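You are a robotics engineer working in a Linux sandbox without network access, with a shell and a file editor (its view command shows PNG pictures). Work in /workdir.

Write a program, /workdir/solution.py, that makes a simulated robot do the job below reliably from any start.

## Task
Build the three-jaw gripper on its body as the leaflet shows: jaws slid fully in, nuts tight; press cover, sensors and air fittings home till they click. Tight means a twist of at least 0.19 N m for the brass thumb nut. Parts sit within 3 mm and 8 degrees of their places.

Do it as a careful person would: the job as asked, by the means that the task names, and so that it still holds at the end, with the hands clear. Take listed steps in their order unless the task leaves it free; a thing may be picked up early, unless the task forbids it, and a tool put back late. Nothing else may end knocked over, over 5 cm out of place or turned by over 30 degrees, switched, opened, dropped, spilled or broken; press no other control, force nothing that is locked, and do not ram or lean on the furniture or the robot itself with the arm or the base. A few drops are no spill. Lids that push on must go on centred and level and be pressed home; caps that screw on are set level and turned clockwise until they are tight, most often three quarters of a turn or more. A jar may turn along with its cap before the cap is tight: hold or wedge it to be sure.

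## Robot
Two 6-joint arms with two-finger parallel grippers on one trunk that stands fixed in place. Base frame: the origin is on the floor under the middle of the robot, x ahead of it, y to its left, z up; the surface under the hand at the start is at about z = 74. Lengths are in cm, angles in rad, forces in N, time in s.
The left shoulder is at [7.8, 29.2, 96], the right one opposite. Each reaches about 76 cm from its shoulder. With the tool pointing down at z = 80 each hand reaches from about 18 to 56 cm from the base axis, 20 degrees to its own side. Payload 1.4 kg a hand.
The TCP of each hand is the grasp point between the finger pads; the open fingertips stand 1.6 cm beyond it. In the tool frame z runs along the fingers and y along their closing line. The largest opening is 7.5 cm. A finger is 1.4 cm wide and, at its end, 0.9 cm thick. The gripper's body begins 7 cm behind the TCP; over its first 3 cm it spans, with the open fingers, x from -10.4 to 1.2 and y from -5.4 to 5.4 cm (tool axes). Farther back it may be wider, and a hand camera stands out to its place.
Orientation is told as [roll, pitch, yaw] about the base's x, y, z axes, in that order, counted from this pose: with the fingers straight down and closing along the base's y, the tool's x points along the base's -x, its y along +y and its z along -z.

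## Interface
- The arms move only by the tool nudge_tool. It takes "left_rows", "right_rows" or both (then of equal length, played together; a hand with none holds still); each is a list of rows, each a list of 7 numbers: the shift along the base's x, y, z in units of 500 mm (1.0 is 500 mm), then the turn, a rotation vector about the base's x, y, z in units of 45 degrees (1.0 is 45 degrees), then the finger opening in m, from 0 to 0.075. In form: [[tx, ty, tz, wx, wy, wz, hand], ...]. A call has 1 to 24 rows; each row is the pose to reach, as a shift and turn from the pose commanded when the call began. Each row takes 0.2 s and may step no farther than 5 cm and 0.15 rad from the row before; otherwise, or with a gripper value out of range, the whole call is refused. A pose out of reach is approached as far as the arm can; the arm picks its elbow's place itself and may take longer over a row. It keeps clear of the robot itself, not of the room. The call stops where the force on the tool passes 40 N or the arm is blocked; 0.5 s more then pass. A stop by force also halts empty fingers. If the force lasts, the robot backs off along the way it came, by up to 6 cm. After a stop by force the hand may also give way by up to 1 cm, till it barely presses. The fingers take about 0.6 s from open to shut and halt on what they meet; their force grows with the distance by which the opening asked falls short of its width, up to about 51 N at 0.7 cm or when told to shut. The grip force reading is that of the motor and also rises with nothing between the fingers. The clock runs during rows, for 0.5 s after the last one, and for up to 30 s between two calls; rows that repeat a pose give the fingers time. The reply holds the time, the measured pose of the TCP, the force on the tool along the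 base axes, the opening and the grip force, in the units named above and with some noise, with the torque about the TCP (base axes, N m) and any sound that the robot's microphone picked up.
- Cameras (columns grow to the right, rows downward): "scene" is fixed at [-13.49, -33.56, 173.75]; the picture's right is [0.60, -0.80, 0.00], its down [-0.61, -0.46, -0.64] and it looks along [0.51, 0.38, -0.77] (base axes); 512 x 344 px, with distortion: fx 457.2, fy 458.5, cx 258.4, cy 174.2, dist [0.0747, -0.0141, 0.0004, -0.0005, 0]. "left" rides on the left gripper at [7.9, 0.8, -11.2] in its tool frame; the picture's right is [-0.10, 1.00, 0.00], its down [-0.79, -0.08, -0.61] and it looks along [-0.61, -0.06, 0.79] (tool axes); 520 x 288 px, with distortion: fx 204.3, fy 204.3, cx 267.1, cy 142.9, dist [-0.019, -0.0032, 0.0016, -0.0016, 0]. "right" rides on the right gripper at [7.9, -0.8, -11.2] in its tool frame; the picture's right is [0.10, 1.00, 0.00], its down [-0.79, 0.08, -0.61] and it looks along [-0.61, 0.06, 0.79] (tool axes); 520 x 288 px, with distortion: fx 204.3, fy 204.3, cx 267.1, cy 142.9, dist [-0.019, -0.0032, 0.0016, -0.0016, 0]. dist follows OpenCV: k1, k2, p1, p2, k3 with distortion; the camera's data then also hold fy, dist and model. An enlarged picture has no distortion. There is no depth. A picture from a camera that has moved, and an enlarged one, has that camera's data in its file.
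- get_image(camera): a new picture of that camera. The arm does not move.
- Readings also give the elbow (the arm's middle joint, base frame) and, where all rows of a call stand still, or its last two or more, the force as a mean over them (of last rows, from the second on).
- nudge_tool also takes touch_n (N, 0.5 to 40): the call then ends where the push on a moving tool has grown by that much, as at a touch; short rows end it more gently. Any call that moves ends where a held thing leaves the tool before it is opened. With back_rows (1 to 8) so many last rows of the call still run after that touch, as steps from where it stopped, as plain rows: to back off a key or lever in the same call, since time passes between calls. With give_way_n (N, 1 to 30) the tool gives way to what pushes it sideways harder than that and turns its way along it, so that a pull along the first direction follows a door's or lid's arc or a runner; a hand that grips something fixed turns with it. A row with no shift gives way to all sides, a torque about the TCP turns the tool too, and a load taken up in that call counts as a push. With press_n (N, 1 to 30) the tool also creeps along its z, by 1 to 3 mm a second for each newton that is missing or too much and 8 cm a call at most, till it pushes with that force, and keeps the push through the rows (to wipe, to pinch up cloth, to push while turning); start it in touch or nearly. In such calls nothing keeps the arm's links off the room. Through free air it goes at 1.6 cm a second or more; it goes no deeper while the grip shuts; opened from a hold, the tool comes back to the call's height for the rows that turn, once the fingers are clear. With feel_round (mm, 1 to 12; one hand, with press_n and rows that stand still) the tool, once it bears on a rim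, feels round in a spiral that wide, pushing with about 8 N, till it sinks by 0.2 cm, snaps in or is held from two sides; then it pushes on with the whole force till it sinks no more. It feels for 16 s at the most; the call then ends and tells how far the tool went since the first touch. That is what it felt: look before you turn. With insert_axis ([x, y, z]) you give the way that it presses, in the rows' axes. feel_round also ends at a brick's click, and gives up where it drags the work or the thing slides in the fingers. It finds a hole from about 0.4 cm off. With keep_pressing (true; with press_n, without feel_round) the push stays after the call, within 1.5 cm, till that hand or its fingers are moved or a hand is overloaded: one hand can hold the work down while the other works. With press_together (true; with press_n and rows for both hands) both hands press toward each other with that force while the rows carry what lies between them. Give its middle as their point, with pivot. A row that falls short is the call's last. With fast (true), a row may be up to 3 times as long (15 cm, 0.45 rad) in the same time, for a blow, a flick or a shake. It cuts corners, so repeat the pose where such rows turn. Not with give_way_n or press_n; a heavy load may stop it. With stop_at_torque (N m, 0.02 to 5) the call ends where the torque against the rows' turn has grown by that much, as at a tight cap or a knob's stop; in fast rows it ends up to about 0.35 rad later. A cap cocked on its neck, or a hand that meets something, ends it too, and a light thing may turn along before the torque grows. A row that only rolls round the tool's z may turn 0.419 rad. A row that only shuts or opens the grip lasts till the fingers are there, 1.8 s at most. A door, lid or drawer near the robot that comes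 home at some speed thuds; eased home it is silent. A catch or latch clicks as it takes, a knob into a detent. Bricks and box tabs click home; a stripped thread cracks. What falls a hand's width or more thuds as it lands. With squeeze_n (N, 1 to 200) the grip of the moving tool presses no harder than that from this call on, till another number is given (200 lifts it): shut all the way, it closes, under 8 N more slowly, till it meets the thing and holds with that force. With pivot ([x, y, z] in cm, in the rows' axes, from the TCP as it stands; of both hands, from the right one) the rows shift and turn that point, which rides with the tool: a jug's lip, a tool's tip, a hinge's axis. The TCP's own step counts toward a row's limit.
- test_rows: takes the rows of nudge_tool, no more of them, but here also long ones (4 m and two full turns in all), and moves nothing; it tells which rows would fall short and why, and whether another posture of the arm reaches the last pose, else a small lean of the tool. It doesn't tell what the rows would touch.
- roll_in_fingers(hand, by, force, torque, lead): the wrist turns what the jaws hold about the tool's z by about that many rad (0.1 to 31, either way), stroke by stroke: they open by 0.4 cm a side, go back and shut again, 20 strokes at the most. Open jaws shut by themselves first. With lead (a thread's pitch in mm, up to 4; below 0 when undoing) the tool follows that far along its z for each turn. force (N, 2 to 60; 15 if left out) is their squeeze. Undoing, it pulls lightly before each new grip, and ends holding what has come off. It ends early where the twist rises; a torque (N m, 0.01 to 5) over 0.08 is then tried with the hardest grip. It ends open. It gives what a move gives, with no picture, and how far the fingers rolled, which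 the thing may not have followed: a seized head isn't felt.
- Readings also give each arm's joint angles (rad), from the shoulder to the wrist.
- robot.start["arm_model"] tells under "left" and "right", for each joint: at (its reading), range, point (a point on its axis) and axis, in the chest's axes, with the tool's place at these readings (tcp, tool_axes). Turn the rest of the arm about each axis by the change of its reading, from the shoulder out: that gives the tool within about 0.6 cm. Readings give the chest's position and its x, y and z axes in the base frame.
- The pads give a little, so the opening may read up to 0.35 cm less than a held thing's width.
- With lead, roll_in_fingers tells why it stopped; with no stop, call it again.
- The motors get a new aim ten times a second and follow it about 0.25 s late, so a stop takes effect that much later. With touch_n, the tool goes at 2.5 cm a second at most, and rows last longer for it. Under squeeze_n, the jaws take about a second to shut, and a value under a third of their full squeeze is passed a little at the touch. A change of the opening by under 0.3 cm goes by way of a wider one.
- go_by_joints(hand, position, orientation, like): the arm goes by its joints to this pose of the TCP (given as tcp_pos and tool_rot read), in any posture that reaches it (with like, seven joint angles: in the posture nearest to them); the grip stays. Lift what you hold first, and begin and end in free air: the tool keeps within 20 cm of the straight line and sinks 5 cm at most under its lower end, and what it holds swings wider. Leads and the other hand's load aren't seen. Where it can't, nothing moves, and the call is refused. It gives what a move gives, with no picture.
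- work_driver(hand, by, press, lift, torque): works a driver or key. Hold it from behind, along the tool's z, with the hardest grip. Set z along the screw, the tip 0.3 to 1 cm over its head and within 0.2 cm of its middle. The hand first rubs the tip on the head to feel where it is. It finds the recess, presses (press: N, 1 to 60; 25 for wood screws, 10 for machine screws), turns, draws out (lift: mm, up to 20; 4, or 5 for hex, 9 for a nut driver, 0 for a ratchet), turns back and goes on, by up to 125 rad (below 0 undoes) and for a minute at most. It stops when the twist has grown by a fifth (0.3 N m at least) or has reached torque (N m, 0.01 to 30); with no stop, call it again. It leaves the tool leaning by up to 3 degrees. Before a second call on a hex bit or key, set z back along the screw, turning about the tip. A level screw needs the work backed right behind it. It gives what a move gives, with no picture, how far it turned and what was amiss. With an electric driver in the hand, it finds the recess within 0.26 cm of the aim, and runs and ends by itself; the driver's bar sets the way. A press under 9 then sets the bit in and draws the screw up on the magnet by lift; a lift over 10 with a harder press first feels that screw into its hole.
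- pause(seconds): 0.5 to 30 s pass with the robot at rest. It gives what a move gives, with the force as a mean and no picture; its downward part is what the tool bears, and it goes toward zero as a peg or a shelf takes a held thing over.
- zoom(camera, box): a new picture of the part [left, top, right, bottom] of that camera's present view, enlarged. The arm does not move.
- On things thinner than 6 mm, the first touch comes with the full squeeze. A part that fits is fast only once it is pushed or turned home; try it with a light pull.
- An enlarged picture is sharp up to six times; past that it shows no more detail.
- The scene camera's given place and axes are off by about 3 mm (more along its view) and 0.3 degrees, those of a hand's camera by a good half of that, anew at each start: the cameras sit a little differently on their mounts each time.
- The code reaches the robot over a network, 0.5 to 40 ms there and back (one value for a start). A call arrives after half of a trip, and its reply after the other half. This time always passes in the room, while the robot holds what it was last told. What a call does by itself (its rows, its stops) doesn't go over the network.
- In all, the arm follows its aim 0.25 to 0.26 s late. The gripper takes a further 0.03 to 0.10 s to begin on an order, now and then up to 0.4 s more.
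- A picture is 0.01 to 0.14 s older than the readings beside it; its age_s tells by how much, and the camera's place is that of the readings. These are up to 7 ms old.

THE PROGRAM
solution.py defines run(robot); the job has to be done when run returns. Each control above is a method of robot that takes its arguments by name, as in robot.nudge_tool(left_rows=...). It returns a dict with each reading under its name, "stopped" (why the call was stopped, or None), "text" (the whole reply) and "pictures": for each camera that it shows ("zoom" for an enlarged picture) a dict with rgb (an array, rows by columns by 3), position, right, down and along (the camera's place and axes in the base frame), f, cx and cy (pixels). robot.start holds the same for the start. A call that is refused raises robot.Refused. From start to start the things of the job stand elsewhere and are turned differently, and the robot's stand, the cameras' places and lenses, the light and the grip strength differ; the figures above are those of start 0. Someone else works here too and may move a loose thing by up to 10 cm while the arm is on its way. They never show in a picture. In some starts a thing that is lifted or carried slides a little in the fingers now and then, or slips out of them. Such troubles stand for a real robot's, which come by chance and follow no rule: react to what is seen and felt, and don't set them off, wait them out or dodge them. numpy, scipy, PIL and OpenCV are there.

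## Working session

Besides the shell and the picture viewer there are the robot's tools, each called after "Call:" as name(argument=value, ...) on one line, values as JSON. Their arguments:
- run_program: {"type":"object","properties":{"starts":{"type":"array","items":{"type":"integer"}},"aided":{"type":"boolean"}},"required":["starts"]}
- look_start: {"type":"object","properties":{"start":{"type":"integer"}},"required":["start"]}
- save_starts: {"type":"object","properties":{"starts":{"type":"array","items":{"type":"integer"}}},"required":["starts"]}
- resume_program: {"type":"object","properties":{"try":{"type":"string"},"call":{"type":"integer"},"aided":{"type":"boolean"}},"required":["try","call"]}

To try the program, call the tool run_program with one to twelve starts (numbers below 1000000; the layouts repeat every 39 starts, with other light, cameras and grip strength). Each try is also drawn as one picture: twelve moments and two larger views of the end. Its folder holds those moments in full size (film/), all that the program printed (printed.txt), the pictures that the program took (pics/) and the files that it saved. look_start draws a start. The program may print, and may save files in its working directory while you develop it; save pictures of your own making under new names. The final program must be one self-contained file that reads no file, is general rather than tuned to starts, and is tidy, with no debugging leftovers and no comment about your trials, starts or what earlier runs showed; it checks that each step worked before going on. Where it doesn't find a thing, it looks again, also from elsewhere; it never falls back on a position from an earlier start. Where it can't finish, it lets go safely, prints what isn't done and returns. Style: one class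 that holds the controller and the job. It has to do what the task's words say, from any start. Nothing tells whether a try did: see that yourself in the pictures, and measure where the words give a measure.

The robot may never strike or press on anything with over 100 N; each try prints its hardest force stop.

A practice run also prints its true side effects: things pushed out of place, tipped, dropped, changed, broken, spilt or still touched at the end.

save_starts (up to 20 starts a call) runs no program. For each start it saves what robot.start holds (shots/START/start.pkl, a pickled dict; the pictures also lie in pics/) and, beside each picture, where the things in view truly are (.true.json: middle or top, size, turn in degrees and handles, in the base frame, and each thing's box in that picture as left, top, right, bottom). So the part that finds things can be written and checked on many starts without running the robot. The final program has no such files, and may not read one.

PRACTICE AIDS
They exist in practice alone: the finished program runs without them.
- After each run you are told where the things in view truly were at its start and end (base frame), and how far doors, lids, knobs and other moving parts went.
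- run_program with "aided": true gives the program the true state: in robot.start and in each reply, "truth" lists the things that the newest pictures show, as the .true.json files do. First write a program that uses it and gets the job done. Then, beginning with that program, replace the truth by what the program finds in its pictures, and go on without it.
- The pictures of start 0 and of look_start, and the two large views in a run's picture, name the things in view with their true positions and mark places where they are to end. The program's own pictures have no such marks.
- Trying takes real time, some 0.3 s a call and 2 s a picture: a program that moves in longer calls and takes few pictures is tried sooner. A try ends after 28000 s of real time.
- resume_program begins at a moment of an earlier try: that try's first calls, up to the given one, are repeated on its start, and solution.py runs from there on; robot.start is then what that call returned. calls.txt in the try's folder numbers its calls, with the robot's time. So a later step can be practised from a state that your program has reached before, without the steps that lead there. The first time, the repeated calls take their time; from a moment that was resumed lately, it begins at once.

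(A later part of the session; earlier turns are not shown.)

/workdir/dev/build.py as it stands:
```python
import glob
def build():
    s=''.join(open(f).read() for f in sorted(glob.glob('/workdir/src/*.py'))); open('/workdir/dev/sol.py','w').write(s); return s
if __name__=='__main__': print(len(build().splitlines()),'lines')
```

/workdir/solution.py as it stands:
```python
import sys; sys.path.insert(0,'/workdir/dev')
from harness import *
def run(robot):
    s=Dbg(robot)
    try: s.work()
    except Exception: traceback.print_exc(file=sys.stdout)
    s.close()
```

```bash
cd /workdir; python3 dev/release.py; cp solution.py tmp/release_048.py; cat solution.py | sed -n 1,760p
```

```text
2046 lines; long: []
unused def run
unused def __init__
"""Builds the three-jaw gripper of the leaflet. Lengths are in cm, angles in rad.

Every part is known by a small mesh. It is found by its colour and located by fitting the mesh's edges to a
picture. The arms' joint offsets are calibrated on the gripper's body, and each part is measured again in the
hand, together with its place, before it is put in.
"""
from contextlib import suppress
from functools import lru_cache
from itertools import product
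from types import SimpleNamespace

import cv2
import numpy as np
from scipy.optimize import least_squares
from scipy.spatial.transform import Rotation

TABLE = 74.0
HANDS = ("left", "right")
UP = np.array([0.0, 0.0, 1.0])
DOWN = np.diag([-1.0, 1.0, -1.0, 1.0])
Rec = type("Rec", (SimpleNamespace,), {"__eq__": object.__eq__, "__ne__": object.__ne__, "__hash__": object.__hash__})


# ---------------------------------------------------------------------------------------------------- poses

def pose(shift=(0, 0, 0), turn=(0, 0, 0)):
    """The pose, or stack of poses, with this shift and this rotation vector."""
    shift, turn = np.broadcast_arrays(np.asarray(shift, float), np.asarray(turn, float))
    T = np.zeros(shift.shape[:-1] + (4, 4))
    T[..., :3, :3] = Rotation.from_rotvec(turn.reshape(-1, 3).copy()).as_matrix().reshape(T[..., :3, :3].shape)
    T[..., :3, 3], T[..., 3, 3] = shift, 1
    return T


def about(axis, angle):
    return pose(turn=np.asarray(angle, float)[..., None] * np.eye(3)[axis])


def lift(height):
    return pose(np.asarray(height, float)[..., None] * UP)


def apply(T, points):
    if np.ndim(points) == 1:
        return T[..., :3, :3] @ np.asarray(points, float) + T[..., :3, 3]
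    return points @ np.swapaxes(T[..., :3, :3], -1, -2) + T[..., None, :3, 3]


def twist(T):
    return np.concatenate([T[..., :3, 3], Rotation.from_matrix(T[..., :3, :3]).as_rotvec()], -1)


def unit(v):
    return v / (np.linalg.norm(v, axis=-1, keepdims=True) + 1e-12)


def swing(a, b):
    """The shortest rotation vector that takes direction a to direction b."""
    return unit(np.cross(a, b)) * np.arctan2(np.linalg.norm(np.cross(a, b)), np.dot(a, b))


def righted(T, point, axis):
    """The pose turned about a point of its own, so that its z lies along the axis."""
    at = apply(T, point)
    return pose(at) @ pose(turn=swing(T[:3, 2], axis)) @ pose(-at) @ T


inv, norm = np.linalg.inv, np.linalg.norm


# ------------------------------------------------------------------------------------------------- the arms
# An arm has a base and joint offsets. Its joints truly stand off their readings by these offsets and by a sag; at
# the REFERENCE angles the tool is where it is read.

ARM_BASE = {"left": np.array([6, 30, 96.02]), "right": np.array([6, -30, 96.02])}
SHOULDER, UPPER_ARM, FOREARM, WRIST, TCP = 2.0, 26.4, 25.224, 7.4, np.array([4.4, 0, 16.63])
JOINT_MIN = np.array([-2.5, -1.536, 0.12, -4.437, -1.536, -2.059])
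JOINT_MAX = np.array([2.5, 2.059, 2.81, -1.365, 1.536, 2.059])
REFERENCE = np.array([0, 0.55, 1.942, -2.492, 0, 0])
USUAL_OFFSETS, OFFSET_SPREAD = np.array([(0, -0.015, 0.017, 0, 0, 0), (0.008, 0.012, 0.01, 0.05, 0.025, 0.045)])


def sag(q):
    """How far the links' weight bends the shoulder and the wrist beyond their readings."""
    lever = np.sin(np.cumsum(q[..., 1:4], -1)) - np.sin(np.cumsum(REFERENCE[1:4]))
    return lever @ np.array([(0, 0.0146, 0, 0, 0, 0), (0, 0.0048, 0, 0, 0, 0), (0, 0, 0, -0.0157, 0, 0)])


def linkage(hand, offsets=np.zeros(6)):
    arm = Rec(base=ARM_BASE[hand], offsets=offsets)
    arm.base = arm.base + (forward(arm, REFERENCE) - forward(arm, REFERENCE + offsets))[:3, 3]
    return arm


def true_angles(arm, read):
    return read + arm.offsets + sag(read)


def read_angles(arm, true):
    return true - arm.offsets - sag(true - arm.offsets - sag(true - arm.offsets))


def forward(arm, q):
    """The tool's pose for azimuth, shoulder, elbow, wrist pitch, wrist lean and roll."""
    azimuth, shoulder, elbow, wrist, lean, roll = np.moveaxis(q, -1, 0)
    links = ((UPPER_ARM, shoulder), (FOREARM, shoulder + elbow), (WRIST, shoulder + elbow + wrist + np.pi))
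    out = SHOULDER + sum(length * np.sin(angle) for length, angle in links)
    up = sum(length * np.cos(angle) for length, angle in links)
    return (pose(arm.base) @ about(2, azimuth) @ pose(np.stack([out, 0 * out, up], -1))
            @ about(1, shoulder + elbow + wrist) @ about(0, lean) @ about(2, roll) @ DOWN @ pose(TCP))


def ranges(arm):
    return JOINT_MIN + np.maximum(arm.offsets, 0), JOINT_MAX + np.minimum(arm.offsets, 0)


def backward(arm, X):
    """The joint angles for a pose of the tool, and how much room their ranges leave."""
    centre = apply(X, -TCP) - arm.base
    azimuth = np.arctan2(centre[..., 1], centre[..., 0])
    R = about(2, -azimuth) @ X @ DOWN
    pitch, lean = np.arctan2(R[..., 0, 2], R[..., 2, 2]), -np.arcsin(np.clip(R[..., 1, 2], -1, 1))
    roll = np.arctan2(R[..., 1, 0], R[..., 1, 1])
    out = np.hypot(centre[..., 0], centre[..., 1]) + WRIST * np.sin(pitch) - SHOULDER
    up = centre[..., 2] + WRIST * np.cos(pitch)
    bend = (out ** 2 + up ** 2 - UPPER_ARM ** 2 - FOREARM ** 2) / (2 * UPPER_ARM * FOREARM)
    elbow = np.arccos(np.clip(bend, -1, 1))
    shoulder = np.arctan2(out, up) - np.arctan2(FOREARM * np.sin(elbow), UPPER_ARM + FOREARM * np.cos(elbow))
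    q = np.stack([azimuth, shoulder, elbow, pitch - shoulder - elbow, lean, roll], -1)
    low, high = ranges(arm)
    room = np.minimum(q - low, high - q) * (1, 1, 0.5, 1, 1, 1)
    return q, room.min(-1) - np.maximum(bend - 1, 0)


def attainable(arm, X):
    """The joint angles for a pose of the tool, kept inside their ranges."""
    low, high = ranges(arm)
    return np.clip(backward(arm, X)[0], low + 0.01, high - 0.01)


def jacobian(arm, q, point):
    """How a point that rides with the tool shifts, and how the tool turns, with each joint."""
    X, moved = forward(arm, q), forward(arm, q + 1e-5 * np.eye(6))
    return np.hstack([apply(moved, point) - apply(X, point), twist(moved @ inv(X))[:, 3:]]).T / 1e-5


# --------------------------------------------------------------------------------------------------- shapes
# A solid's hull is a list of upright boxes with rounded corners: middle, half sizes, corner radius.

def loft(rings, colour="grey", hull=(), tube=False):
    rings = np.asarray(rings, float)
    count, around = rings.shape[:2]
    i, j = np.meshgrid(np.arange(count if tube else count - 1), np.arange(around), indexing="ij")
    a, b, c, d = [(m % count * around + n % around).ravel()
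                  for m, n in ((i, j), (i, j + 1), (i + 1, j + 1), (i + 1, j))]
    faces = [np.c_[a, b, c], np.c_[a, c, d]]
    if not tube:
        k = np.arange(1, around - 1)
        faces += [np.c_[0 * k, k + 1, k], np.c_[0 * k, k, k + 1] + (count - 1) * around]
    points, faces = rings.reshape(-1, 3), np.vstack(faces)
    if np.linalg.det(points[faces]).sum() < 0:
        faces = faces[:, ::-1]
    return Rec(points=points, faces=faces, colour=colour, hull=list(hull))


def lathe(profile, colour="grey", at=(0, 0), sides=24, tube=False):
    angle = np.arange(sides) * 2 * np.pi / sides
    rings = [np.c_[at[0] + r * np.cos(angle), at[1] + r * np.sin(angle), 0 * angle + z] for r, z in profile]
    low, high = min(z for _, z in profile), max(z for _, z in profile)
    hull = [(*at, (z0 + z1) / 2, r0, r0, (z1 - z0) / 2 + 0.05, r0)
            for (r0, z0), (r1, z1) in zip(profile, profile[1:]) if r0 == r1 and z1 - z0 > 0.05 * (high - low) + 0.02]
    return loft(rings, colour, hull, tube)


def box(x0, x1, y0, y1, z0, z1, colour="grey", nose=None):
    outline = [(x0, y0), (x1, y0), (x1, y1), (x0, y1)]
    if nose:
        outline = [(x0, y0 + nose[1]), (x0 + nose[0], y0), *outline[1:3], (x0 + nose[0], y1), (x0, y1 - nose[1])]
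    hull = [((x0 + x1) / 2, (y0 + y1) / 2, (z0 + z1) / 2, (x1 - x0) / 2, (y1 - y0) / 2, (z1 - z0) / 2, 0)]
    return loft([[(x, y, z) for x, y in outline] for z in (z0, z1)], colour, hull)


def sector(inner, outer, gap, z0, z1, start):
    def arc(r, z):
        angle = start + np.linspace(np.arcsin(gap / r), 2 * np.pi / 3 - np.arcsin(gap / r), 12)
        return np.c_[r * np.cos(angle), r * np.sin(angle), 0 * angle + z]
    hull = [(0, 0, (z0 + z1) / 2, outer, outer, (z1 - z0) / 2, outer)] if start == 0 else []
    return loft(np.stack([arc(inner, z0), arc(outer, z0), arc(outer, z1), arc(inner, z1)], 1), hull=hull)


def placed(solids, T):
    return [Rec(points=apply(T, s.points), faces=s.faces, colour=s.colour, hull=[]) for s in solids]


def mesh(solids):
    """Solids joined into one shape, with the edges that can show in a picture."""
    first = np.cumsum([0] + [len(s.points) for s in solids])
    points = np.vstack([s.points for s in solids])
    faces = np.vstack([s.faces + k for s, k in zip(solids, first)])
    normals = unit(np.cross(points[faces[:, 1]] - points[faces[:, 0]], points[faces[:, 2]] - points[faces[:, 0]]))
    edges = np.sort(np.vstack([faces[:, [0, 1]], faces[:, [1, 2]], faces[:, [2, 0]]]), 1)
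    order = np.lexsort(edges.T)
    edges, sides = edges[order][::2], (order % len(faces)).reshape(-1, 2)
    bend = (normals[sides[:, 0]] * normals[sides[:, 1]]).sum(1)
    bent = bend < 0.99999
    return Rec(solids=solids, points=points, faces=faces, normals=normals, edges=edges[bent], sides=sides[bent],
               crease=bend[bent] < 0.9, colours=np.concatenate([[s.colour] * len(s.faces) for s in solids]),
               centres=np.vstack([[s.points.mean(0)] * len(s.faces) for s in solids]),
               hull=np.array([h for s in solids for h in s.hull]).reshape(-1, 7),
               middle=(points.min(0) + points.max(0)) / 2, radius=norm(np.ptp(points, axis=0)) / 2)


def box_distance(a, b):
    """The signed distance from a rectangle, for a point that lies this far beyond two of its sides."""
    return np.sqrt(np.maximum(a, 0) ** 2 + np.maximum(b, 0) ** 2) + np.minimum(np.maximum(a, b), 0)


def distance(points, things, near=3.0):
    """For each stack of points, how far it stays from the nearest of the things, up to `near`."""
    least = np.full(len(points), float(near))
    flat = np.ascontiguousarray(points.reshape(-1, 3).T, np.float32)
    for shape, T in things:
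        corners = apply(T, shape.points)
        low, high = np.float32([corners.min(0) - near, corners.max(0) + near])[..., None]
        close = np.flatnonzero(((flat > low) & (flat < high)).all(0))
        if len(close):
            local, hull = np.float32(T[:3, :3].T @ (flat[:, close] - T[:3, 3:])), np.float32(shape.hull.T[..., None])
            x, y, z = np.abs(local[:, None] - hull[:3]) - hull[3:6]
            gap = box_distance(box_distance(x + hull[6], y + hull[6]) - hull[6], z)
            np.minimum.at(least, close // points.shape[1], gap.min(0).astype(float))
    return least


# ------------------------------------------------------------------------------------------------- the hand
# A finger looks like FINGER (sections along the tool's z: z, its two edges along x, its thickness) and touches
# things like STAIRS (boxes that reach back from z: z, the far edge along x, the thickness).

FINGER = np.array([(1.53, -0.46, 0.60, 0.27), (0.51, -1.44, 0.59, 0.47), (-1.2, -2.58, 0.62, 0.75),
                   (-4.0, -4.47, 0.64, 1.9), (-6.8, -6.0, 1.4, 2.3)])
STAIRS = ((1.6, -0.85, 0.75), (0.3, -3.5, 0.9), (-1.5, -5.1, 1.6), (-3.5, -8.5, 2.4), (-4.95, -10.4, 2.4))
PAD, TIP, CAMERA = np.array([(0.0, 0.0, 1.1), (0.0, 0.0, 1.6), (7.9, 0.0, -11.2)])


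@lru_cache(64)
def fingers(width, palm=True):
    y = width / 2
    solids = [loft([[(a, s * y, z), (b, s * y, z), (b, s * (y + t), z), (a, s * (y + 0.1), z)]
                    for z, a, b, t in FINGER]) for s in (-1, 1)]
    return mesh(solids + [box(-10.4, 1.4, -6.2, 6.2, -10, -6.6)] * palm)


@lru_cache(64)
def hand_shape(width):
    boxes = [box(back, 0.7, *sorted((side * width / 2, side * (width / 2 + thick))), -7, z)
             for z, back, thick in STAIRS for side in (-1, 1)]
    return mesh(boxes + [box(-10.4, 1.4, -5.6, 5.6, -10, -6.5)])


@lru_cache(64)
def hand_points(width):
    """Points on the fingers, the gripper's body and the camera."""
    def grid(*spans):
        return np.stack(np.meshgrid(*[np.linspace(*span) for span in spans]), -1).reshape(-1, 3)
    finger = np.vstack([grid((back, 0.7, int(min((0.7 - back) / 0.9 + 2, 8))),
                             (width / 2, width / 2 + thick, 2 + (thick > 1)), (z, z - 0.8, 1 + (z > 0)))
                        for z, back, thick in STAIRS])
    body = grid((-10.4, 1.4, 7), (-5.6, 5.6, 7), (-6.6, -6.6, 1)), grid((-10.4, 1.4, 3), (-5.6, 5.6, 3), (-10, -18, 2))
    camera = apply(pose(CAMERA, (0, -0.66, 0)), grid((-2.4, 2.4, 4), (-3, 3, 4), (-2.6, 0.4, 2)))
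    return np.vstack([finger, finger * (1, -1, 1), *body, camera])


# ------------------------------------------------------------------------------------------------ the parts
# The body's frame: the origin on the table under the bore, x away from the ports.

PLATE, BORE_FLOOR, LEDGE, BODY_TOP, PORT_TOP = 0.8, 2.2, 4.274, 5.64, 3.24
PORT_X, FITTING_PORTS, SENSOR_PORTS = -7.99, (-1.3, 1.3), (-3.9, 3.9)
SLOTS = np.arange(3) * 2 * np.pi / 3
STUD_RADIUS, STUD_TOP = 3.84, 5.9

BODY = mesh([box(-9.76, 6.55, -7.12, 7.12, 0, PLATE), box(-9.357, -5.847, -5.263, 5.263, PLATE, PORT_TOP),
             lathe([(5.78, PLATE), (5.78, LEDGE), (2.09, LEDGE), (2.09, BORE_FLOOR)], sides=48)]
            + [sector(2.14, 4.99, gap, z0, z1, start) for start in SLOTS
               for gap, z0, z1 in ((1.133, LEDGE, 4.917), (0.747, 4.917, BODY_TOP))]
            + [lathe([(1.1, PORT_TOP), (1.1, PORT_TOP + 0.01), (0.506, PORT_TOP + 0.01), (0.506, PORT_TOP)],
                     "print", (PORT_X, y), tube=True) for y in FITTING_PORTS + SENSOR_PORTS])
RACK = mesh([box(4.6, 8.4, -34, -12.5, 0, 2.2)])
LEAFLET = mesh([loft([[(0, y, 0), (13.5, y, 27.3), (19.4, y, 0)] for y in (-21, 21)], "print",
                     [(9.7 + z / 4, 0, z / 2 + 0.7, 9.7 - z / 4, 21, z / 2 + 0.7, 0) for z in range(0, 28, 2)])])
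LEAFLET_RIM = np.vstack([[(0.5 * z - out, y, z) for z, out in lower for y in np.linspace(-19, 19, 9)]
                         + [(0.5 * z, side * y, z) for z in (2, 5, 8) for y in sides for side in (1, -1)]
                         for lower, sides in (([(0.4, 0), (1, 0)], (17, 19.5, 20.6)),
                                              ([(0, 0.4), (0, 1.2)], (21.5, 22.5, 25)))])
LEAFLET_POSES = pose([(x, y, TABLE) for x in np.arange(55, 83, 0.5) for y in np.arange(-36, 36, 1.0)],
                     np.arange(-0.36, 0.37, 0.04)[:, None, None] * UP)
STAND = mesh([box(-10, 16.6, -44, 44, 72, 85.7), box(-10, 15, -8, 8, 85, 130)]
             + [lathe([(5, 85), (5, 102)], at=base[:2]) for base in ARM_BASE.values()])


def kind(name, count, colour, solids, axial=True):
    return Rec(name=name, count=count, colour=colour, shape=mesh(solids), axial=axial)


RING = kind("ring", 1, "red", [
< truncated lines 307-493 >
...).sum(1)
            slope = np.c_[normals * focal, -(normals * (uv - view.K[:2, 2])).sum(1)] / apply(to_camera, points)[:, 2:]
            slope = slope @ to_camera[:3, :3]
            J = np.c_[slope, np.cross(points, slope)]
            weighted = J.T * clear / (1 + (miss / scale) ** 2) ** 2 / (4 * scale ** 2)
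            change = np.linalg.solve(weighted @ J + stiffness, weighted @ miss - stiffness @ twist(inv(prior) @ T))
            T = T @ pose(change[:3], change[3:])
        support = float((clear * (np.abs(miss) < 1)).mean())
    return T, support


def polish(view, shape, T, sigma, others=(), prior=None):
    """Fits again from poses nearer, farther and turned, as far as sigma allows, and keeps the best fit."""
    ray = T[:3, :3].T @ unit(apply(T, shape.middle) - view.T[:3, 3])
    best = track(view, shape, T, sigma, others, (4, 3, 2), 3, prior)
    for size in (1.0, 0.5):
        turn = size * np.minimum(sigma[3:], 0.12) * (np.array(sigma[3:]) > 0.045)
        changes = [pose(size * min(np.abs(ray) @ sigma[:3], 0.35) * ray), pose(turn=turn)][:1 + turn.any()]
        for change in (C for change in changes for C in (change, inv(change))):
            middle = pose(shape.middle)
            fit = track(view, shape, best[0] @ middle @ change @ inv(middle), sigma, others, (5, 3, 2, 2), 3, prior)
            best = max(best, fit, key=lambda f: f[1])
    return best


def edge_maps(view, shrink):
    """The edge strength of the shrunk picture for eight directions of the normal."""
    image = cv2.resize(view.image, None, fx=1 / shrink, fy=1 / shrink, interpolation=cv2.INTER_AREA)
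    image = cv2.GaussianBlur(image, (0, 0), 0.7)
    gx, gy = [cv2.Sobel(image, cv2.CV_32F, *order, scale=0.25) for order in ((1, 0), (0, 1))]
    xx, xy, yy = (gx * gx).sum(2), (gx * gy).sum(2), (gy * gy).sum(2)
    strength, angle = (xx + yy) / (xx + yy + 15 ** 2), np.arctan2(2 * xy, xx - yy) / 2
    return np.array([strength * np.cos(angle - k * np.pi / 8) ** 8 for k in range(8)], np.float32)


def direction_bins(normals):
    return np.round(np.arctan2(normals[:, 1], normals[:, 0]) / (np.pi / 8)).astype(int) % 8


def shifted(view, T, point, shift):
    """The pose moved square to the view, so that a point of it moves by this many pixels."""
    local = apply(inv(view.T) @ T, point)
    return pose(view.T[:3, :2] @ (shift * local[2] / view.K[(0, 1), (0, 1)])) @ T


def slide(view, shape, guesses, reach, others=(), shrink=2, keep=3):
    """The guessed poses that match the picture best once they are slid over it, best first."""
    margin = int(reach / shrink)
    maps = np.pad(edge_maps(view, shrink), ((0, 0), (margin, margin + 1), (margin, margin + 1)), constant_values=0.08)
    found = []
    for T in guesses:
        points, normals = outline(view, shape, T, others, 2.5 * shrink)
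        if len(points) >= 10:
            x, y = np.round((pixels(view, apply(T, points)) + 0.5) / shrink - 0.5).astype(int).T
            match = sum(maps[k, j:j + 2 * margin + 1, i:i + 2 * margin + 1]
                        for k, i, j in zip(direction_bins(normals), x, y)) / (len(points) + 10)
            _, best, _, at = cv2.minMaxLoc(match)
            found.append((best, shifted(view, T, points.mean(0), (np.array(at) - margin) * shrink)))
    return [T for _, T in sorted(found, key=lambda f: -f[0])[:keep]]


def sweep(view, shape, xs, ys, yaws, others=(), keep=4):
    """The upright poses on the table at which the shape's edges match the picture best."""
    maps, found = edge_maps(view, 2), []
    for x in np.array_split(xs, 2):
        for y in np.array_split(ys, 3):
            places = np.stack(np.meshgrid(x, y, [TABLE]), -1).reshape(-1, 3)
            for yaw in yaws:
                points, normals = outline(view, shape, pose(places.mean(0), yaw * UP), others, 4)
                if len(points) >= 30:
                    some = slice(None, None, len(points) // 150 + 1)
                    uv = pixels(view, places[:, None] + apply(about(2, yaw), points[some]))
                    i, j = np.moveaxis(np.clip(uv // 2, 0, view.size // 2 - 1).astype(int), -1, 0)
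                    match = np.where(inside(view, uv), maps[direction_bins(normals[some]), j, i], 0.1).mean(1)
                    found.append((match.max(), pose(places[match.argmax()], yaw * UP)))
    return [T for _, T in sorted(found, key=lambda f: -f[0])[:keep]]


def clipped(polygon):
    """The part of a polygon, in a camera's frame, that lies in front of the camera."""
    for side in FIELD:
        kept = []
        for a, b in zip(polygon, np.roll(polygon, -1, 0)):
            u, v = a @ side, b @ side
            kept += [a] * int(u > 0) + [a + (b - a) * u / (u - v + 1e-12)] * int(u * v < 0)
        polygon = np.reshape(kept, (-1, 3))
    return polygon


def paint(view, things, colours=None, corner=(0, 0), size=None, shrink=1.0):
    """A mask of the things' faces, or of those in these colours, for the picture or a shrunk part of it."""
    def project(local):
        uv = local[..., :2] / np.maximum(local[..., 2:], 1e-3) * view.K[(0, 1), (0, 1)] + view.K[:2, 2]
        return np.round(((uv - corner + 0.5) / shrink - 0.5) * 8).astype(np.int32)

    mask = np.zeros((view.size if size is None else size)[::-1], np.uint8)
    for shape, T in things:
        to_camera = inv(view.T) @ T
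        triangles = apply(to_camera, shape.points)[shape.faces]
        within = triangles @ FIELD.T > 0
        shown = np.flatnonzero(facing(view, shape, T) & within.any(1).all(1))
        whole, corners = within.all((1, 2)), project(triangles)
        values = np.isin(shape.colours, shape.colours if colours is None else colours).astype(int).tolist()
        far = norm(apply(to_camera, shape.centres[shown]), axis=1) - 6 * (shape.colours[shown] == "print")
        for k in shown[np.argsort(-far)]:
            polygon = corners[k] if whole[k] else project(clipped(triangles[k]))
            if len(polygon):
                cv2.fillConvexPoly(mask, polygon, values[k], shift=3)
    return mask


def grown(mask, by):
    return cv2.dilate(mask, cv2.getStructuringElement(cv2.MORPH_ELLIPSE, (2 * int(by) + 1,) * 2))


def tones(view):
    """Red and blue against green, and the brightness, all as logarithms."""
    red, green, blue = np.moveaxis(np.log(np.maximum(cv2.GaussianBlur(view.image, (0, 0), 0.7), 0) + 8), -1, 0)
    return np.stack([red - green, blue - green, green], -1)


def colour_maps(view, table):
    """For each colour, how much each pixel looks like it beside the table's tone."""
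    tone = tones(view) - table
    maps = {}
    for name, tint in TINTS:
        share = tone[..., :2] @ tint / np.dot(tint, tint)
        aside = np.abs(tone[..., :2] @ (tint[1], -tint[0])) / np.dot(tint, tint) / (0.04 + 0.2 * np.abs(share))
        maps[name] = np.maximum(np.clip(share / 0.25 - 1.1, 0, 1) * np.clip(2 - aside, 0, 1), maps.get(name, 0))
    glare = maps["brass"] * (tone[..., 0] > 0.28) * (tone[..., 2] > -0.7)  # orange with its red cut off
    maps["orange"], maps["brass"] = np.maximum(maps["orange"], glare), maps["brass"] - glare
    cool = tone[..., 1] - 0.3 * tone[..., 0] + 0.15 * np.clip(-tone[..., 2] - 0.7, 0, 0.7)
    maps["grey"] = (np.clip(cool / 0.08 - 1, 0, 1) * np.clip(4 - cool / 0.14, 0, 1)
                    * np.clip(3 - np.abs(tone[..., 0] + 0.08) / 0.07, 0, 1))
    return {name: m.astype(np.float32) for name, m in maps.items()}


def table_tone(view, things):
    """The commonest tone where the view shows the table in front of the robot, or None."""
    i, j = np.mgrid[2:view.size[0]:5, 2:view.size[1]:5].reshape(2, -1)
    x, y, _ = ground(view, np.c_[i, j], TABLE).T
    free = (x > 20) & (x < 70) & (np.abs(y) < 50) & (grown(paint(view, [*view.covers, *things]), 4)[j, i] == 0)
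    samples = tones(view)[j[free], i[free]]
    samples = samples[samples[:, 1] - samples[:, 0] < -0.08]
    return np.median(samples, 0) if len(samples) > 500 else None


def colour_match(view, likeness, known, kind, T, reach):
    """Slides the part over the picture to where its colour fills it and ends at its rim."""
    middle = apply(T, kind.shape.middle)
    per_cm = view.K[0, 0] / apply(inv(view.T), middle)[2]
    shrink = max(1.0, per_cm / 8)
    rim, margin = max(2, int(0.35 * per_cm / shrink)), int(reach * per_cm / shrink)
    uv = pixels(view, apply(T, kind.shape.points))
    corner, size = uv.min(0) - (rim + 1) * shrink, (np.ptp(uv, axis=0) / shrink).astype(int) + 2 * rim + 3
    body = paint(view, [(kind.shape, T)], [kind.colour], corner, size, shrink)
    around = grown(body, rim) - body
    warp = np.c_[np.eye(2) * shrink, corner + (0.5 - margin) * shrink - 0.5]
    seen, alike = [cv2.warpAffine(m, warp, tuple(size + 2 * margin), flags=cv2.INTER_LINEAR | cv2.WARP_INVERSE_MAP)
                   for m in (known, likeness * known)]
    shown, filled, spilt = [cv2.matchTemplate(m, t.astype(np.float32), cv2.TM_CCORR)
                            for m, t in ((seen, body), (alike, body), (alike, around))]
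    match = (filled - 0.3 * (shown - filled)) / (shown + spilt + 0.3 * (body.sum() - shown) + 1)
    _, best, _, at = cv2.minMaxLoc(match)
    return best, shifted(view, T, kind.shape.middle, (np.array(at) - margin) * shrink)


def colour_guesses(view, likeness, known, kind, uv, reach, floor):
    """For each way that the part can rest, the turns at which its colour best matches the picture round a pixel."""
    coloured = kind.shape.points[kind.shape.faces[kind.shape.colours == kind.colour]].reshape(-1, 3)
    centre = np.median(coloured, 0) if kind is JAW else (coloured.min(0) + coloured.max(0)) / 2
    for number, rest in enumerate(kind.rests):
        matches = []
        for yaw in [0.0] if kind.axial and abs(rest[2, 2]) > 0.99 else np.arange(0, 2 * np.pi, np.pi / 9):
            T = about(2, yaw) @ rest
            middle = apply(T, centre)
            T = pose(ground(view, uv, floor(ground(view, uv, TABLE + PLATE + middle[2])) + middle[2]) - middle) @ T
            matches.append((*colour_match(view, likeness, known, kind, T, reach), kind, number))
        yield from sorted(matches, key=lambda m: -m[0])[:3 if number else 6]


def identify(view, likeness, known, colour, uv, reach, floor, things):
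    """The part of this colour that best explains the picture round a pixel, as a record, or None."""
    guesses = [guess for kind in KINDS if kind.colour == colour
               for guess in colour_guesses(view, likeness, known, kind, uv, reach, floor)]
    fits, top = [], max(guess[0] for guess in guesses)
    for match, T, kind, number in guesses:
        if match < max(0.25, top - 0.2):
            continue
        rest, eye, middle = kind.rests[number], view.T[:3, 3], apply(T, kind.shape.middle)
        height = apply(rest, kind.shape.middle)[2]
        height += floor(ground(view, pixels(view, middle), TABLE + PLATE + height))
        T = pose((middle - eye) * (height - middle[2]) / (middle[2] - eye[2])) @ T
        tilt = 0.06 if number else 0.012
        sigma = np.abs(np.r_[rest[:3, :3].T @ (1, 1, 0.3), rest[:3, :3].T @ (tilt, tilt, 0.3)])
        far = max(3, int(0.35 * view.K[0, 0] / norm(middle - eye)))
        T, support = track(view, kind.shape, T, sigma, things, (far, (far + 2) // 2, 2, 2), max(1.5, far / 3))
        score = support * colour_match(view, likeness, known, kind, T, 0)[0] - 0.05 * (number > 0)
        fits.append(Rec(kind=kind, T=T, rest=number, score=score, sigma=sigma))
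    fits = sorted(fits, key=lambda fit: -fit.score)[:3]
    for fit in (fit for fit in fits if fit.score > max(0.12, fits[0].score - 0.12) or fit is fits[0]):
        fit.T, support = polish(view, fit.kind.shape, fit.T, fit.sigma, things)
        fit.score = support * colour_match(view, likeness, known, fit.kind, fit.T, 0)[0] - 0.05 * (fit.rest > 0)
    return max(fits, key=lambda fit: fit.score, default=None)


def follow(view, part, slack, things):
    """The pose of a part that is known to within this slack, and the share of its edges that the view bears out."""
    shape = part.kind.shape
    last, tilt = (righted(part.T, shape.middle, UP), 0.004) if part.T[2, 2] > 0.995 else (part.T, 0.04)
    sigma = np.r_[[slack] * 3, np.abs(last[:3, :3].T @ (tilt, tilt, 0.05))]
    fits = [track(view, shape, T, sigma, things, (10, 6, 4, 3, 2), prior=last)
            for T in [last] + slide(view, shape, [last], 50, things)]
    return polish(view, shape, max(fits, key=lambda fit: fit[1])[0], sigma, things, last)


def open_ground(view, colour, things):
    """Where in the picture this colour would tell of a loose part."""
    masking = [(shape, T) for shape, T in things if colour == "grey" or {colour, "print"} & set(shape.colours)]
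    blocked = paint(view, masking, None if colour == "grey" else [colour, "print"]) | paint(view, view.covers)
    return 1 - grown(blocked, 1 + view.K[0, 0] / 250).astype(np.float32)


def blobs(view, likeness, least):
    """Patches of a colour that are about a part's size, as their pixel, their place and their span."""
    mask = cv2.morphologyEx((likeness > 0.5).astype(np.uint8), cv2.MORPH_OPEN, np.ones((2, 2)))
    _, _, boxes, centres = cv2.connectedComponentsWithStats(mask)
    for size, uv in zip(boxes[1:], centres[1:]):
        place = ground(view, uv, TABLE + 1.2)
        per_cm = view.K[0, 0] / apply(inv(view.T), place)[2]
        area, span = size[4] / per_cm ** 2, size[2:4].max() / per_cm
        if per_cm > 3 and least < area < 50 and span < 14 and 16 < place[0] < 85 and abs(place[1]) < 66:
            yield uv, place, span


# -------------------------------------------------------------------------------------------------- the job

STIFFNESS = np.array([80.0, 80.0, 80.0, 10.0, 10.0, 10.0])  # of the joints, in N m per rad
FRICTION = np.array([0.005, 0.014, 0.007, 0.006, 0.006, 0.006])  # how far each joint trails its aim
DITHER = np.array([-0.009, 0.024, -0.016, -0.013, 0.012, -0.012])  # a shake that just breaks the joints loose
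FADE = -1.4 * (1 - np.arange(11) / 10) * (-1) ** np.arange(11)
TRAVEL_HEIGHT = 91.0
MOUTH, FACE = 4.0, 3.5  # how far out of its seat a jaw stands with its nose before the slot, and at it
NOSE = (-2.5, 0.0, 0.0)
NUT_GRIP = np.array([0.0, 0.0, 0.8])
TIGHT = 0.19  # N m


class Trouble(Exception):
    """A step did not work out."""


def leaning(yaw, pitch):
    """The tool turned about the vertical, with its fingers leaning away from the camera's side by pitch."""
    return about(2, yaw) @ about(1, -np.asarray(pitch)) @ DOWN


def tool_at(point, turned, point_in_tool):
    return pose(point - apply(turned, point_in_tool)) @ turned


def rise(T):
    return [lift(height) @ T for height in (0, 2.5, 6)]


def raised(arm, X, height):
    """The pose lifted, and drawn in so that the arm is not stretched straight, where its force reading runs wild."""
    poses = pose(height * UP + np.arange(0, 12, 0.5)[:, None] * unit((arm.base - X[:3, 3]) * (1, 1, 0))) @ X
    return poses[np.argmax(backward(arm, poses)[0][:, 2] > 0.5)]
```

```bash
cd /workdir; cat src/e_robot.py
```

```text
# -------------------------------------------------------------------------------------------------- the job

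STIFFNESS = np.array([80.0, 80.0, 80.0, 10.0, 10.0, 10.0])  # of the joints, in N m per rad
FRICTION = np.array([0.005, 0.014, 0.007, 0.006, 0.006, 0.006])  # how far each joint trails its aim
DITHER = np.array([-0.009, 0.024, -0.016, -0.013, 0.012, -0.012])  # a shake that just breaks the joints loose
FADE = -1.4 * (1 - np.arange(11) / 10) * (-1) ** np.arange(11)
TRAVEL_HEIGHT = 91.0
MOUTH, FACE = 4.0, 3.5  # how far out of its seat a jaw stands with its nose before the slot, and at it
NOSE = (-2.5, 0.0, 0.0)
NUT_GRIP = np.array([0.0, 0.0, 0.8])
TIGHT = 0.19  # N m


class Trouble(Exception):
    """A step did not work out."""


def leaning(yaw, pitch):
    """The tool turned about the vertical, with its fingers leaning away from the camera's side by pitch."""
    return about(2, yaw) @ about(1, -np.asarray(pitch)) @ DOWN


def tool_at(point, turned, point_in_tool):
    return pose(point - apply(turned, point_in_tool)) @ turned


def rise(T):
    return [lift(height) @ T for height in (0, 2.5, 6)]


def raised(arm, X, height):
    """The pose lifted, and drawn in so that the arm is not stretched straight, where its force reading runs wild."""
    poses = pose(height * UP + np.arange(0, 12, 0.5)[:, None] * unit((arm.base - X[:3, 3]) * (1, 1, 0))) @ X
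    return poses[np.argmax(backward(arm, poses)[0][:, 2] > 0.5)]


def between(A, B, shares):
    shares = np.asarray(shares)[:, None]
    turned = pose(turn=shares * twist(B @ inv(A))[3:]) @ A
    turned[:, :3, 3] = A[:3, 3] + shares * (B[:3, 3] - A[:3, 3])
    return turned


class Assembly:
    def __init__(self, robot):
        self.robot = robot
        self.faults = (Trouble, robot.Refused, ValueError, cv2.error)
        self.arms = [Rec(**vars(linkage(hand, USUAL_OFFSETS)), nominal=linkage(hand), hand=hand, load=np.zeros(6),
                         opening=7.5, held=None, sights=[], shunned=[], parked=False, free=True, mounted=False)
                     for hand in HANDS]
        self.clicked = False
        self.note(robot.start)
        self.cameras = {name: make_view(picture) for name, picture in robot.start["pictures"].items()}
        for arm in self.arms:
            arm.command, arm.aim = arm.read, arm.q
            arm.mount = inv(arm.read) @ self.cameras[arm.hand].T
        self.body = self.leaflet = None
        self.body_hint = (45, 0, 0), (10, 10, 0.1)
        self.leaflet_votes = np.zeros(LEAFLET_POSES.shape[:2])
        self.table, self.field = {}, None
        self.loose, self.built = [], []

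    # ---- moving

    def note(self, reply):
        self.reply = reply
        self.clicked = self.clicked or any(word in str(reply.get("heard")) for word in ("snap", "click"))
        for arm in self.arms:
            turn = Rotation.from_euler("xyz", reply[arm.hand + "_tool_rot"]).as_rotvec()
            arm.read = pose(reply[arm.hand + "_tcp_pos"], turn) @ DOWN
            arm.q = true_angles(arm, backward(arm.nominal, arm.read)[0])
            arm.tool = forward(arm, arm.q)
            arm.width = reply[arm.hand + "_width"]
            arm.force = np.array(reply[arm.hand + "_ft_force"])
            arm.torque = np.array(reply[arm.hand + "_ft_torque"])

    def rows(self, arm, poses):
        rows = np.c_[(poses[:, :3, 3] - arm.command[:3, 3]) / 50, twist(poses @ inv(arm.command))[:, 3:] / (np.pi / 4),
                     [arm.opening / 100] * len(poses)]
        return {arm.hand + "_rows": rows.tolist()}

    def reaches(self, arm, X):
        """Whether the robot would let the tool go straight to this pose and a little below."""
        poses = forward(arm.nominal, read_angles(arm, self.straight(arm, lift(-0.7) @ X)))
        return "robot's body" not in self.robot.test_rows(**self.rows(arm, poses))["text"]

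    def play(self, arm, joints, **options):
        """Sends joint aims as rows, with rows put in where a step is too long."""
        poses = [arm.command]
        for X in forward(arm.nominal, read_angles(arm, np.asarray(joints))):
            step = twist(inv(poses[-1]) @ X)
            count = int(max(norm(step[:3]) / 4.9, norm(step[3:]) / 0.147)) + 1
            poses += list(between(poses[-1], X, np.arange(1, count + 1) / count))
        arm.parked = arm.free = False
        for first in range(1, len(poses), 24):
            part = np.array(poses[first:first + 24])
            self.moved(arm, part[-1], self.robot.nudge_tool(**self.rows(arm, part), **options))

    def moved(self, arm, command, reply):
        """Notes the reply to a move. One that fell short leaves the arm commanded to where it is."""
        self.note(reply)
        arm.command = command
        if reply["stopped"] or "out of reach" in reply["text"] and norm(command[:3, 3] - arm.read[:3, 3]) > 0.7:
            self.log("SHORT", reply["text"].split("out of reach")[-1][:120])
            arm.command, arm.aim, arm.load = arm.read, arm.q, np.zeros(6)
        if reply["stopped"]:
            raise Trouble(f"the {arm.hand} arm was stopped: {reply['stopped']}")

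    def paced(self, arm, path, speed):
        """Joint aims along a path, a row apart at this speed, and each ahead by its joint's friction."""
        poses = forward(arm, path)
        steps = twist(inv(poses[:-1]) @ poses[1:])
        rows = np.r_[0, np.cumsum(np.maximum(norm(steps[:, :3], axis=1) / (0.2 * speed),
                                             norm(steps[:, 3:], axis=1) / 0.125) + 1e-9)]
        marks = np.linspace(0, rows[-1], int(rows[-1]) + 2)
        joints = np.array([np.interp(marks, rows, column) for column in path.T]).T
        lead = np.zeros(6)
        for k, change in enumerate(np.diff(joints, axis=0), 1):
            lead = np.clip(lead + 6 * change, -FRICTION, FRICTION)
            joints[k] += lead
        return joints[1:]

    def straight(self, arm, *poses):
        """The joint path along straight lines from the present aim through the poses."""
        poses = [forward(arm, arm.aim), *poses]
        return np.vstack([attainable(arm, between(A, B, np.linspace(0, 1, 12))) for A, B in zip(poses, poses[1:])])

    def move(self, arm, *poses, speed=10.0, force=(0, 0, 0), torque=(0, 0, 0), shake=0.0, **options):
        """Follows straight lines through the poses. The joints are aimed beyond them by as much as it takes for
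        the held part, or the fingertips, to press with this force; a shake at the end breaks their friction."""
        path = self.straight(arm, *poses)
        rows, arm.aim = self.paced(arm, path, speed), path[-1]
        point = arm.held.T[:3, 3] if arm.held else TIP
        load = jacobian(arm, arm.aim, point).T @ np.r_[np.array(force) / 100, torque] / STIFFNESS
        ramp = int(np.abs((load - arm.load) * STIFFNESS).max() / 1.5) + 1
        rows = np.vstack([rows, *[rows[-1]] * (ramp - len(rows))])
        rows += arm.load + np.minimum(np.arange(1, len(rows) + 1) / ramp, 1)[:, None] * (load - arm.load)
        if shake:
            rows = np.vstack([rows[:-1], arm.aim + load + shake * FADE[:, None] * DITHER])
        arm.load = load
        self.play(arm, rows, **options)

    def settle(self, arm, X, shake=1.0):
        """Comes to rest at a pose in free air. What is left of the miss goes into the later aims."""
        self.move(arm, X, speed=8, shake=shake)
        if norm(arm.tool[:3, 3] - X[:3, 3]) < 1.2:
            arm.command = between(arm.command, arm.read, [0.5])[0]

    def reach(self, arm, X):
        """Settles with the fingers round a part, again if they come to rest too far off."""
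        for shake in (0.7, 0.7, 0.85):
            self.settle(arm, X, shake)
            miss = norm(apply(arm.tool, PAD) - apply(X, PAD))
            self.log("reach", apply(arm.tool, PAD) - apply(X, PAD))
            if miss < 0.22:
                break
        if miss > 0.7:
            raise Trouble(f"the {arm.hand} hand does not get to its place")

    def grip(self, arm, opening, rows=1, **options):
        arm.opening = float(np.clip(opening, 0, 7.5))
        aim = true_angles(arm, backward(arm.nominal, arm.command)[0])
        self.play(arm, [aim] * rows, **options)

    def clearance(self, arm, poses, width, things, near=3.0):
        """How far the hand at each pose, with what the arm holds, stays from the things and the table."""
        width = round(float(width), 1)
        points = hand_points(width)
        if arm and arm.held:
            points = np.vstack([points, apply(arm.held.T, arm.held.kind.shape.points[::7])])
        over_table, points = np.where(points[:, 2] > 0.7, 0.6, -0.1), apply(poses, points)
        tops = [apply(T, UP * shape.points[:, 2].max()) for shape, T in things if shape.radius < 5]
        poked = distance(apply(inv(poses), np.reshape(tops, (-1, 3))), [(hand_shape(width), np.eye(4))], near + 0.3)
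        return np.min([distance(points, things, near), poked - 0.3, (points[..., 2] - TABLE + over_table).min(1)], 0)

    def travel(self, arm, X):
        """Rises, crosses over at a safe height and comes down to the pose."""
        for other in self.arms:
            if other is not arm and not other.parked and X is not arm.home:
                self.park(other)
        here = forward(arm, arm.aim)
        things, best = self.things(), None
        for height in (TRAVEL_HEIGHT - 4, TRAVEL_HEIGHT, TRAVEL_HEIGHT + 4):
            A, B = [raised(arm, P, max(0.0, height - P[2, 3])) for P in (here, X)]
            qa, qb = attainable(arm, A), attainable(arm, B)
            middle = attainable(arm, pose(arm.base * (1, 1, 0) + (0, 0, 98))
                                @ about(2, (qa[0] + qb[0]) / 2) @ pose((36, 0, 0)) @ leaning(0, 0.3))
            for stops in ([qa, qb], [qa, middle, qb], [qa, np.r_[qa[0], middle[1:]], np.r_[qb[0], middle[1:]], qb]):
                over = np.vstack([np.linspace(a, b, 14) for a, b in zip(stops, stops[1:])])
                room = self.clearance(arm, forward(arm, over), arm.opening, things).min()
                merit = min(room, 2.0) - 0.1 * len(stops) - 0.01 * height
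                if best is None or merit > best[0]:
                    best = merit, room, A, B, over
                if room > 2:
                    break
            if best[1] > 2:
                break
        _, room, A, B, over = best
        down = attainable(arm, between(B, X, np.linspace(0, 1, 12)))
        rows = self.paced(arm, np.vstack([self.straight(arm, A), over, down]), 16 if arm.held else 21)
        arm.aim = down[-1]
        arm.load = np.zeros(6)
        self.play(arm, rows)
        self.restate(arm)
        if norm(arm.tool[:3, 3] - X[:3, 3]) > 3:
            arm.shunned.append(X)
            raise Trouble(f"the {arm.hand} arm does not get through")

    def visit(self, arm, X):
        """Travels to a viewpoint. Tells whether that worked."""
        try:
            self.travel(arm, X)
        except self.faults as trouble:
            self.recover(trouble)
            return False
        return True

    def restate(self, arm):
        """Gives the commanded pose in full, since rows tell only changes and their small errors add up."""
        place, turn = arm.command[:3, 3], Rotation.from_matrix((arm.command @ DOWN)[:3, :3]).as_euler("xyz")
        with suppress(self.robot.Refused):
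            self.moved(arm, arm.command, self.robot.go_by_joints(
                hand=arm.hand, position=place.tolist(), orientation=turn.tolist(),
                like=list(self.reply[arm.hand + "_joint angles"])))

    def park(self, arm):
        self.travel(arm, arm.home)
        arm.parked = True

    # ---- looking

    def things(self, but=None):
        """Everything that is known to stand on the table, and the robot's own stand."""
        fixed = [(BODY, self.body), (RACK, self.body), (LEAFLET, self.leaflet), (STAND, np.eye(4))]
        return ([(shape, T) for shape, T in fixed if T is not None]
                + [(part.kind.shape, part.T) for part in self.built + self.loose if part is not but])

    def look(self, arm=None, points=None, margin=1.0):
        """A picture of a hand's camera, or of the scene's, enlarged to these points and a margin round them."""
        name = arm.hand if arm else "scene"
        whole = self.cameras[name]
        whole.T = arm.tool @ arm.mount if arm else whole.T
        if points is None:
            picture = self.robot.get_image(camera=name)["pictures"][name]
        else:
            uv = pixels(whole, points)
            margin *= whole.K[0, 0] / max(apply(inv(whole.T), points)[:, 2].mean(), 5)
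            half = np.clip(((np.ptp(uv, axis=0) + 2 * margin) / whole.size).max(), 1 / 6, 0.9) * whole.size / 2
            middle = np.clip((uv.min(0) + uv.max(0)) / 2, half, whole.size - half)
            corners = np.round(np.r_[middle - half, middle + half]).astype(int).tolist()
            picture = self.robot.zoom(camera=name, box=corners)["pictures"]["zoom"]
        view = make_view(picture)
        view.T, view.name = whole.T, name
        if arm:
            view.covers = [(fingers(round(max(arm.width, 0.01), 2)), arm.tool)]
            view.covers += [(arm.held.kind.shape, arm.tool @ arm.held.T)] if arm.held else []
        return view

    def viewpoints(self, arm, point, away, pitches=(0.0, 0.2, 0.4)):
        """Free poses from which the hand's camera sees the point over its fingertips, with their joint angles."""
        azimuth = np.arctan2(*(point - arm.base)[1::-1])
        turned = leaning(azimuth + np.linspace(-0.9, 0.9, 7)[:, None], np.array(pitches)[None]).reshape(-1, 4, 4)
        poses = tool_at(point, turned, arm.mount[:3, 3] + away * np.array([-0.34, 0, 0.94]))
        joints, room = backward(arm, poses)
        good = (room > 0.15) & (self.clearance(None, poses, 7.5, self.things(), 4.0) > 3)
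        return poses[good], joints[good]

    def find_body(self, view, near=None):
        """The body's pose as this view has it, or None. Without a near pose the table's middle is searched."""
        guesses = [near] if near is not None else sweep(
            view, BODY, np.arange(30, 62, 0.4), np.arange(-22, 22, 0.4), np.radians([-20, -10, 0, 10, 20]), keep=3)
        guesses = [pose((s - 1) * (T[:3, 3] - view.T[:3, 3])) @ T @ about(2, a)
                   for T in guesses for s in (0.95, 1, 1.05) for a in (-0.08, 0, 0.08)]
        sigma = (1, 1, 1, 0.05, 0.05, 0.08) if view.covers else (1, 1, 0.3, 0.005, 0.005, 0.08)
        fits = [track(view, BODY, T, sigma, self.things()[4:], (10, 7, 5, 3, 2, 2), 5)
                for T in slide(view, BODY, guesses, 80, shrink=3)]
        T, support = max(fits, key=lambda fit: fit[1], default=(None, 0))
        self.show(view, "body", [(BODY, T)], support)
        return T if support > 0.55 else None

    def calibrate_mount(self, arm):
        """Corrects the camera's place on the hand by the outline of the fingers."""
        shape, ray = fingers(7.5, False), unit(-CAMERA)
        view = self.look(arm, apply(arm.tool, shape.points[shape.points[:, 2] > -2]), 0.5)
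        view.covers = [(mesh([box(-9, 3, -9, 9, -7, -4.2)]), arm.tool)]
        guesses = slide(view, shape, arm.tool @ pose(np.linspace(-0.5, 0.5, 5)[:, None] * ray), 24, keep=5)
        T, support = max((track(view, shape, T, [0.17] * 3 + [0.003] * 3, (), (6, 4, 3, 2, 2), 3, arm.tool, False)
                          for T in [arm.tool, *guesses]), key=lambda fit: fit[1])
        self.show(view, "fingers", [(shape, T)], support)
        if support > 0.75:
            arm.mount, arm.mounted = inv(T) @ view.T, True

    def calibrate_joints(self):
        """Fits the joint offsets of both arms, and the body's place, to all sights of the body."""
        middle = lift(4.0)

        def misses(x):
            body = pose((x[0], x[1], TABLE), x[2] * UP) @ middle
            out = [np.ravel((x[3:].reshape(2, 6) - USUAL_OFFSETS) / OFFSET_SPREAD),
                   (x[:3] - self.body_hint[0]) / self.body_hint[1]]
            for arm, offsets in zip(self.arms, x[3:].reshape(2, 6)):
                if arm.sights:
                    joints, seen = map(np.array, zip(*arm.sights))
                    links = linkage(arm.hand, offsets)
                    miss = twist(inv(body) @ forward(links, true_angles(links, joints)) @ arm.mount @ seen @ middle)
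                    out.append(np.ravel(miss / (0.1, 0.1, 0.1, 0.006, 0.006, 0.006)))
            return np.concatenate(out)

        first = np.r_[self.body[:2, 3], twist(self.body)[5], self.arms[0].offsets, self.arms[1].offsets]
        fit = least_squares(misses, first, loss="soft_l1", f_scale=2.0, x_scale="jac")
        self.body = pose((*fit.x[:2], TABLE), fit.x[2] * UP)
        for arm, offsets in zip(self.arms, fit.x[3:].reshape(2, 6)):
            arm.aim, arm.base, arm.offsets = arm.aim + offsets - arm.offsets, linkage(arm.hand, offsets).base, offsets
        self.note(self.reply)
        self.log("calibration", fit.x, np.sqrt(np.mean(fit.fun[15:] ** 2)))

    def calibrate(self, arm):
        """Looks at the body from five postures that differ as much as may be."""
        used = []
        for away in (33, 28, 24, 28, 24, 30, 26, 30):
            middle = apply(self.body, (-1.5, 0, 3))
            poses, joints = self.viewpoints(arm, middle, away, (-0.2, 0.0, 0.2, 0.45, 0.6))
            if not len(poses):
                continue
            unlike = norm(joints[:, None] - used, axis=2).min(1) if used else -np.abs(joints[:, 5]) - joints[:, 1]
            used.append(joints[unlike.argmax()])
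            if not self.visit(arm, poses[unlike.argmax()]):
                continue
            if arm.sights:
                T = self.find_body(self.look(arm, apply(self.body, BODY.points[:16]), 0.3), self.body)
            else:
                T = self.find_body(self.look(arm))
            if T is not None:
                arm.sights.append((read_angles(arm, arm.q), inv(arm.tool @ arm.mount) @ T))
                if not arm.mounted and len(used) > 1:
                    self.calibrate_mount(arm)
                self.calibrate_joints()
                if len(arm.sights) in (1, 5):
                    self.find_leaflet(self.look(arm))
            if len(arm.sights) == 5:
                return
        if len(arm.sights) < 3:
            raise Trouble(f"the {arm.hand} camera does not find the gripper's body")

    def find_leaflet(self, view):
        """Lets one more view vote on the leaflet's pose: there is to be paper inside its rim and table outside."""
        paper = (self.colours(view)["grey"] - 0.5) * (paint(view, view.covers + self.things()[:2]) == 0)
        for k, poses in enumerate(LEAFLET_POSES):
            uv = pixels(view, apply(poses, LEAFLET_RIM))
            i, j = np.moveaxis(np.clip(uv + 0.5, 0, view.size - 1).astype(int), -1, 0)
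            within, without = np.split(paper[j, i] * inside(view, uv), 2, 1)
            self.leaflet_votes[k] += (within - without).sum(1)
        self.leaflet = LEAFLET_POSES.reshape(-1, 4, 4)[self.leaflet_votes.argmax()]
        self.show(view, "leaflet", [(LEAFLET, self.leaflet)], twist(self.leaflet))

    def floor(self, place):
        """The height of what a loose part stands on at this place."""
        x, y, _ = apply(inv(self.body), place)
        return TABLE + PLATE * (-9.76 < x < 6.55 and abs(y) < 7.12)

    def prepare(self):
        """Finds the body and the leaflet, and calibrates both arms."""
        for arm, side in zip(self.arms, (1, -1)):
            arm.home = pose(arm.base + (0, 0, 2)) @ about(2, side * 0.9) @ pose((33, 0, 0)) @ leaning(0, 0.2)
            self.park(arm)
        self.body = pose((45, 0, TABLE))
        scene = self.look()
        seen = self.find_body(scene)
        if seen is not None:
            seen = self.find_body(self.look(None, apply(seen, BODY.points[:16])), seen)
        if seen is not None:
            self.body = pose((*seen[:2, 3], TABLE), twist(seen)[5] * UP)
            self.body_hint = twist(seen)[[0, 1, 5]], (0.5, 0.5, 0.006)
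        self.find_leaflet(scene)
        for arm in self.arms:
            self.calibrate(arm)
```

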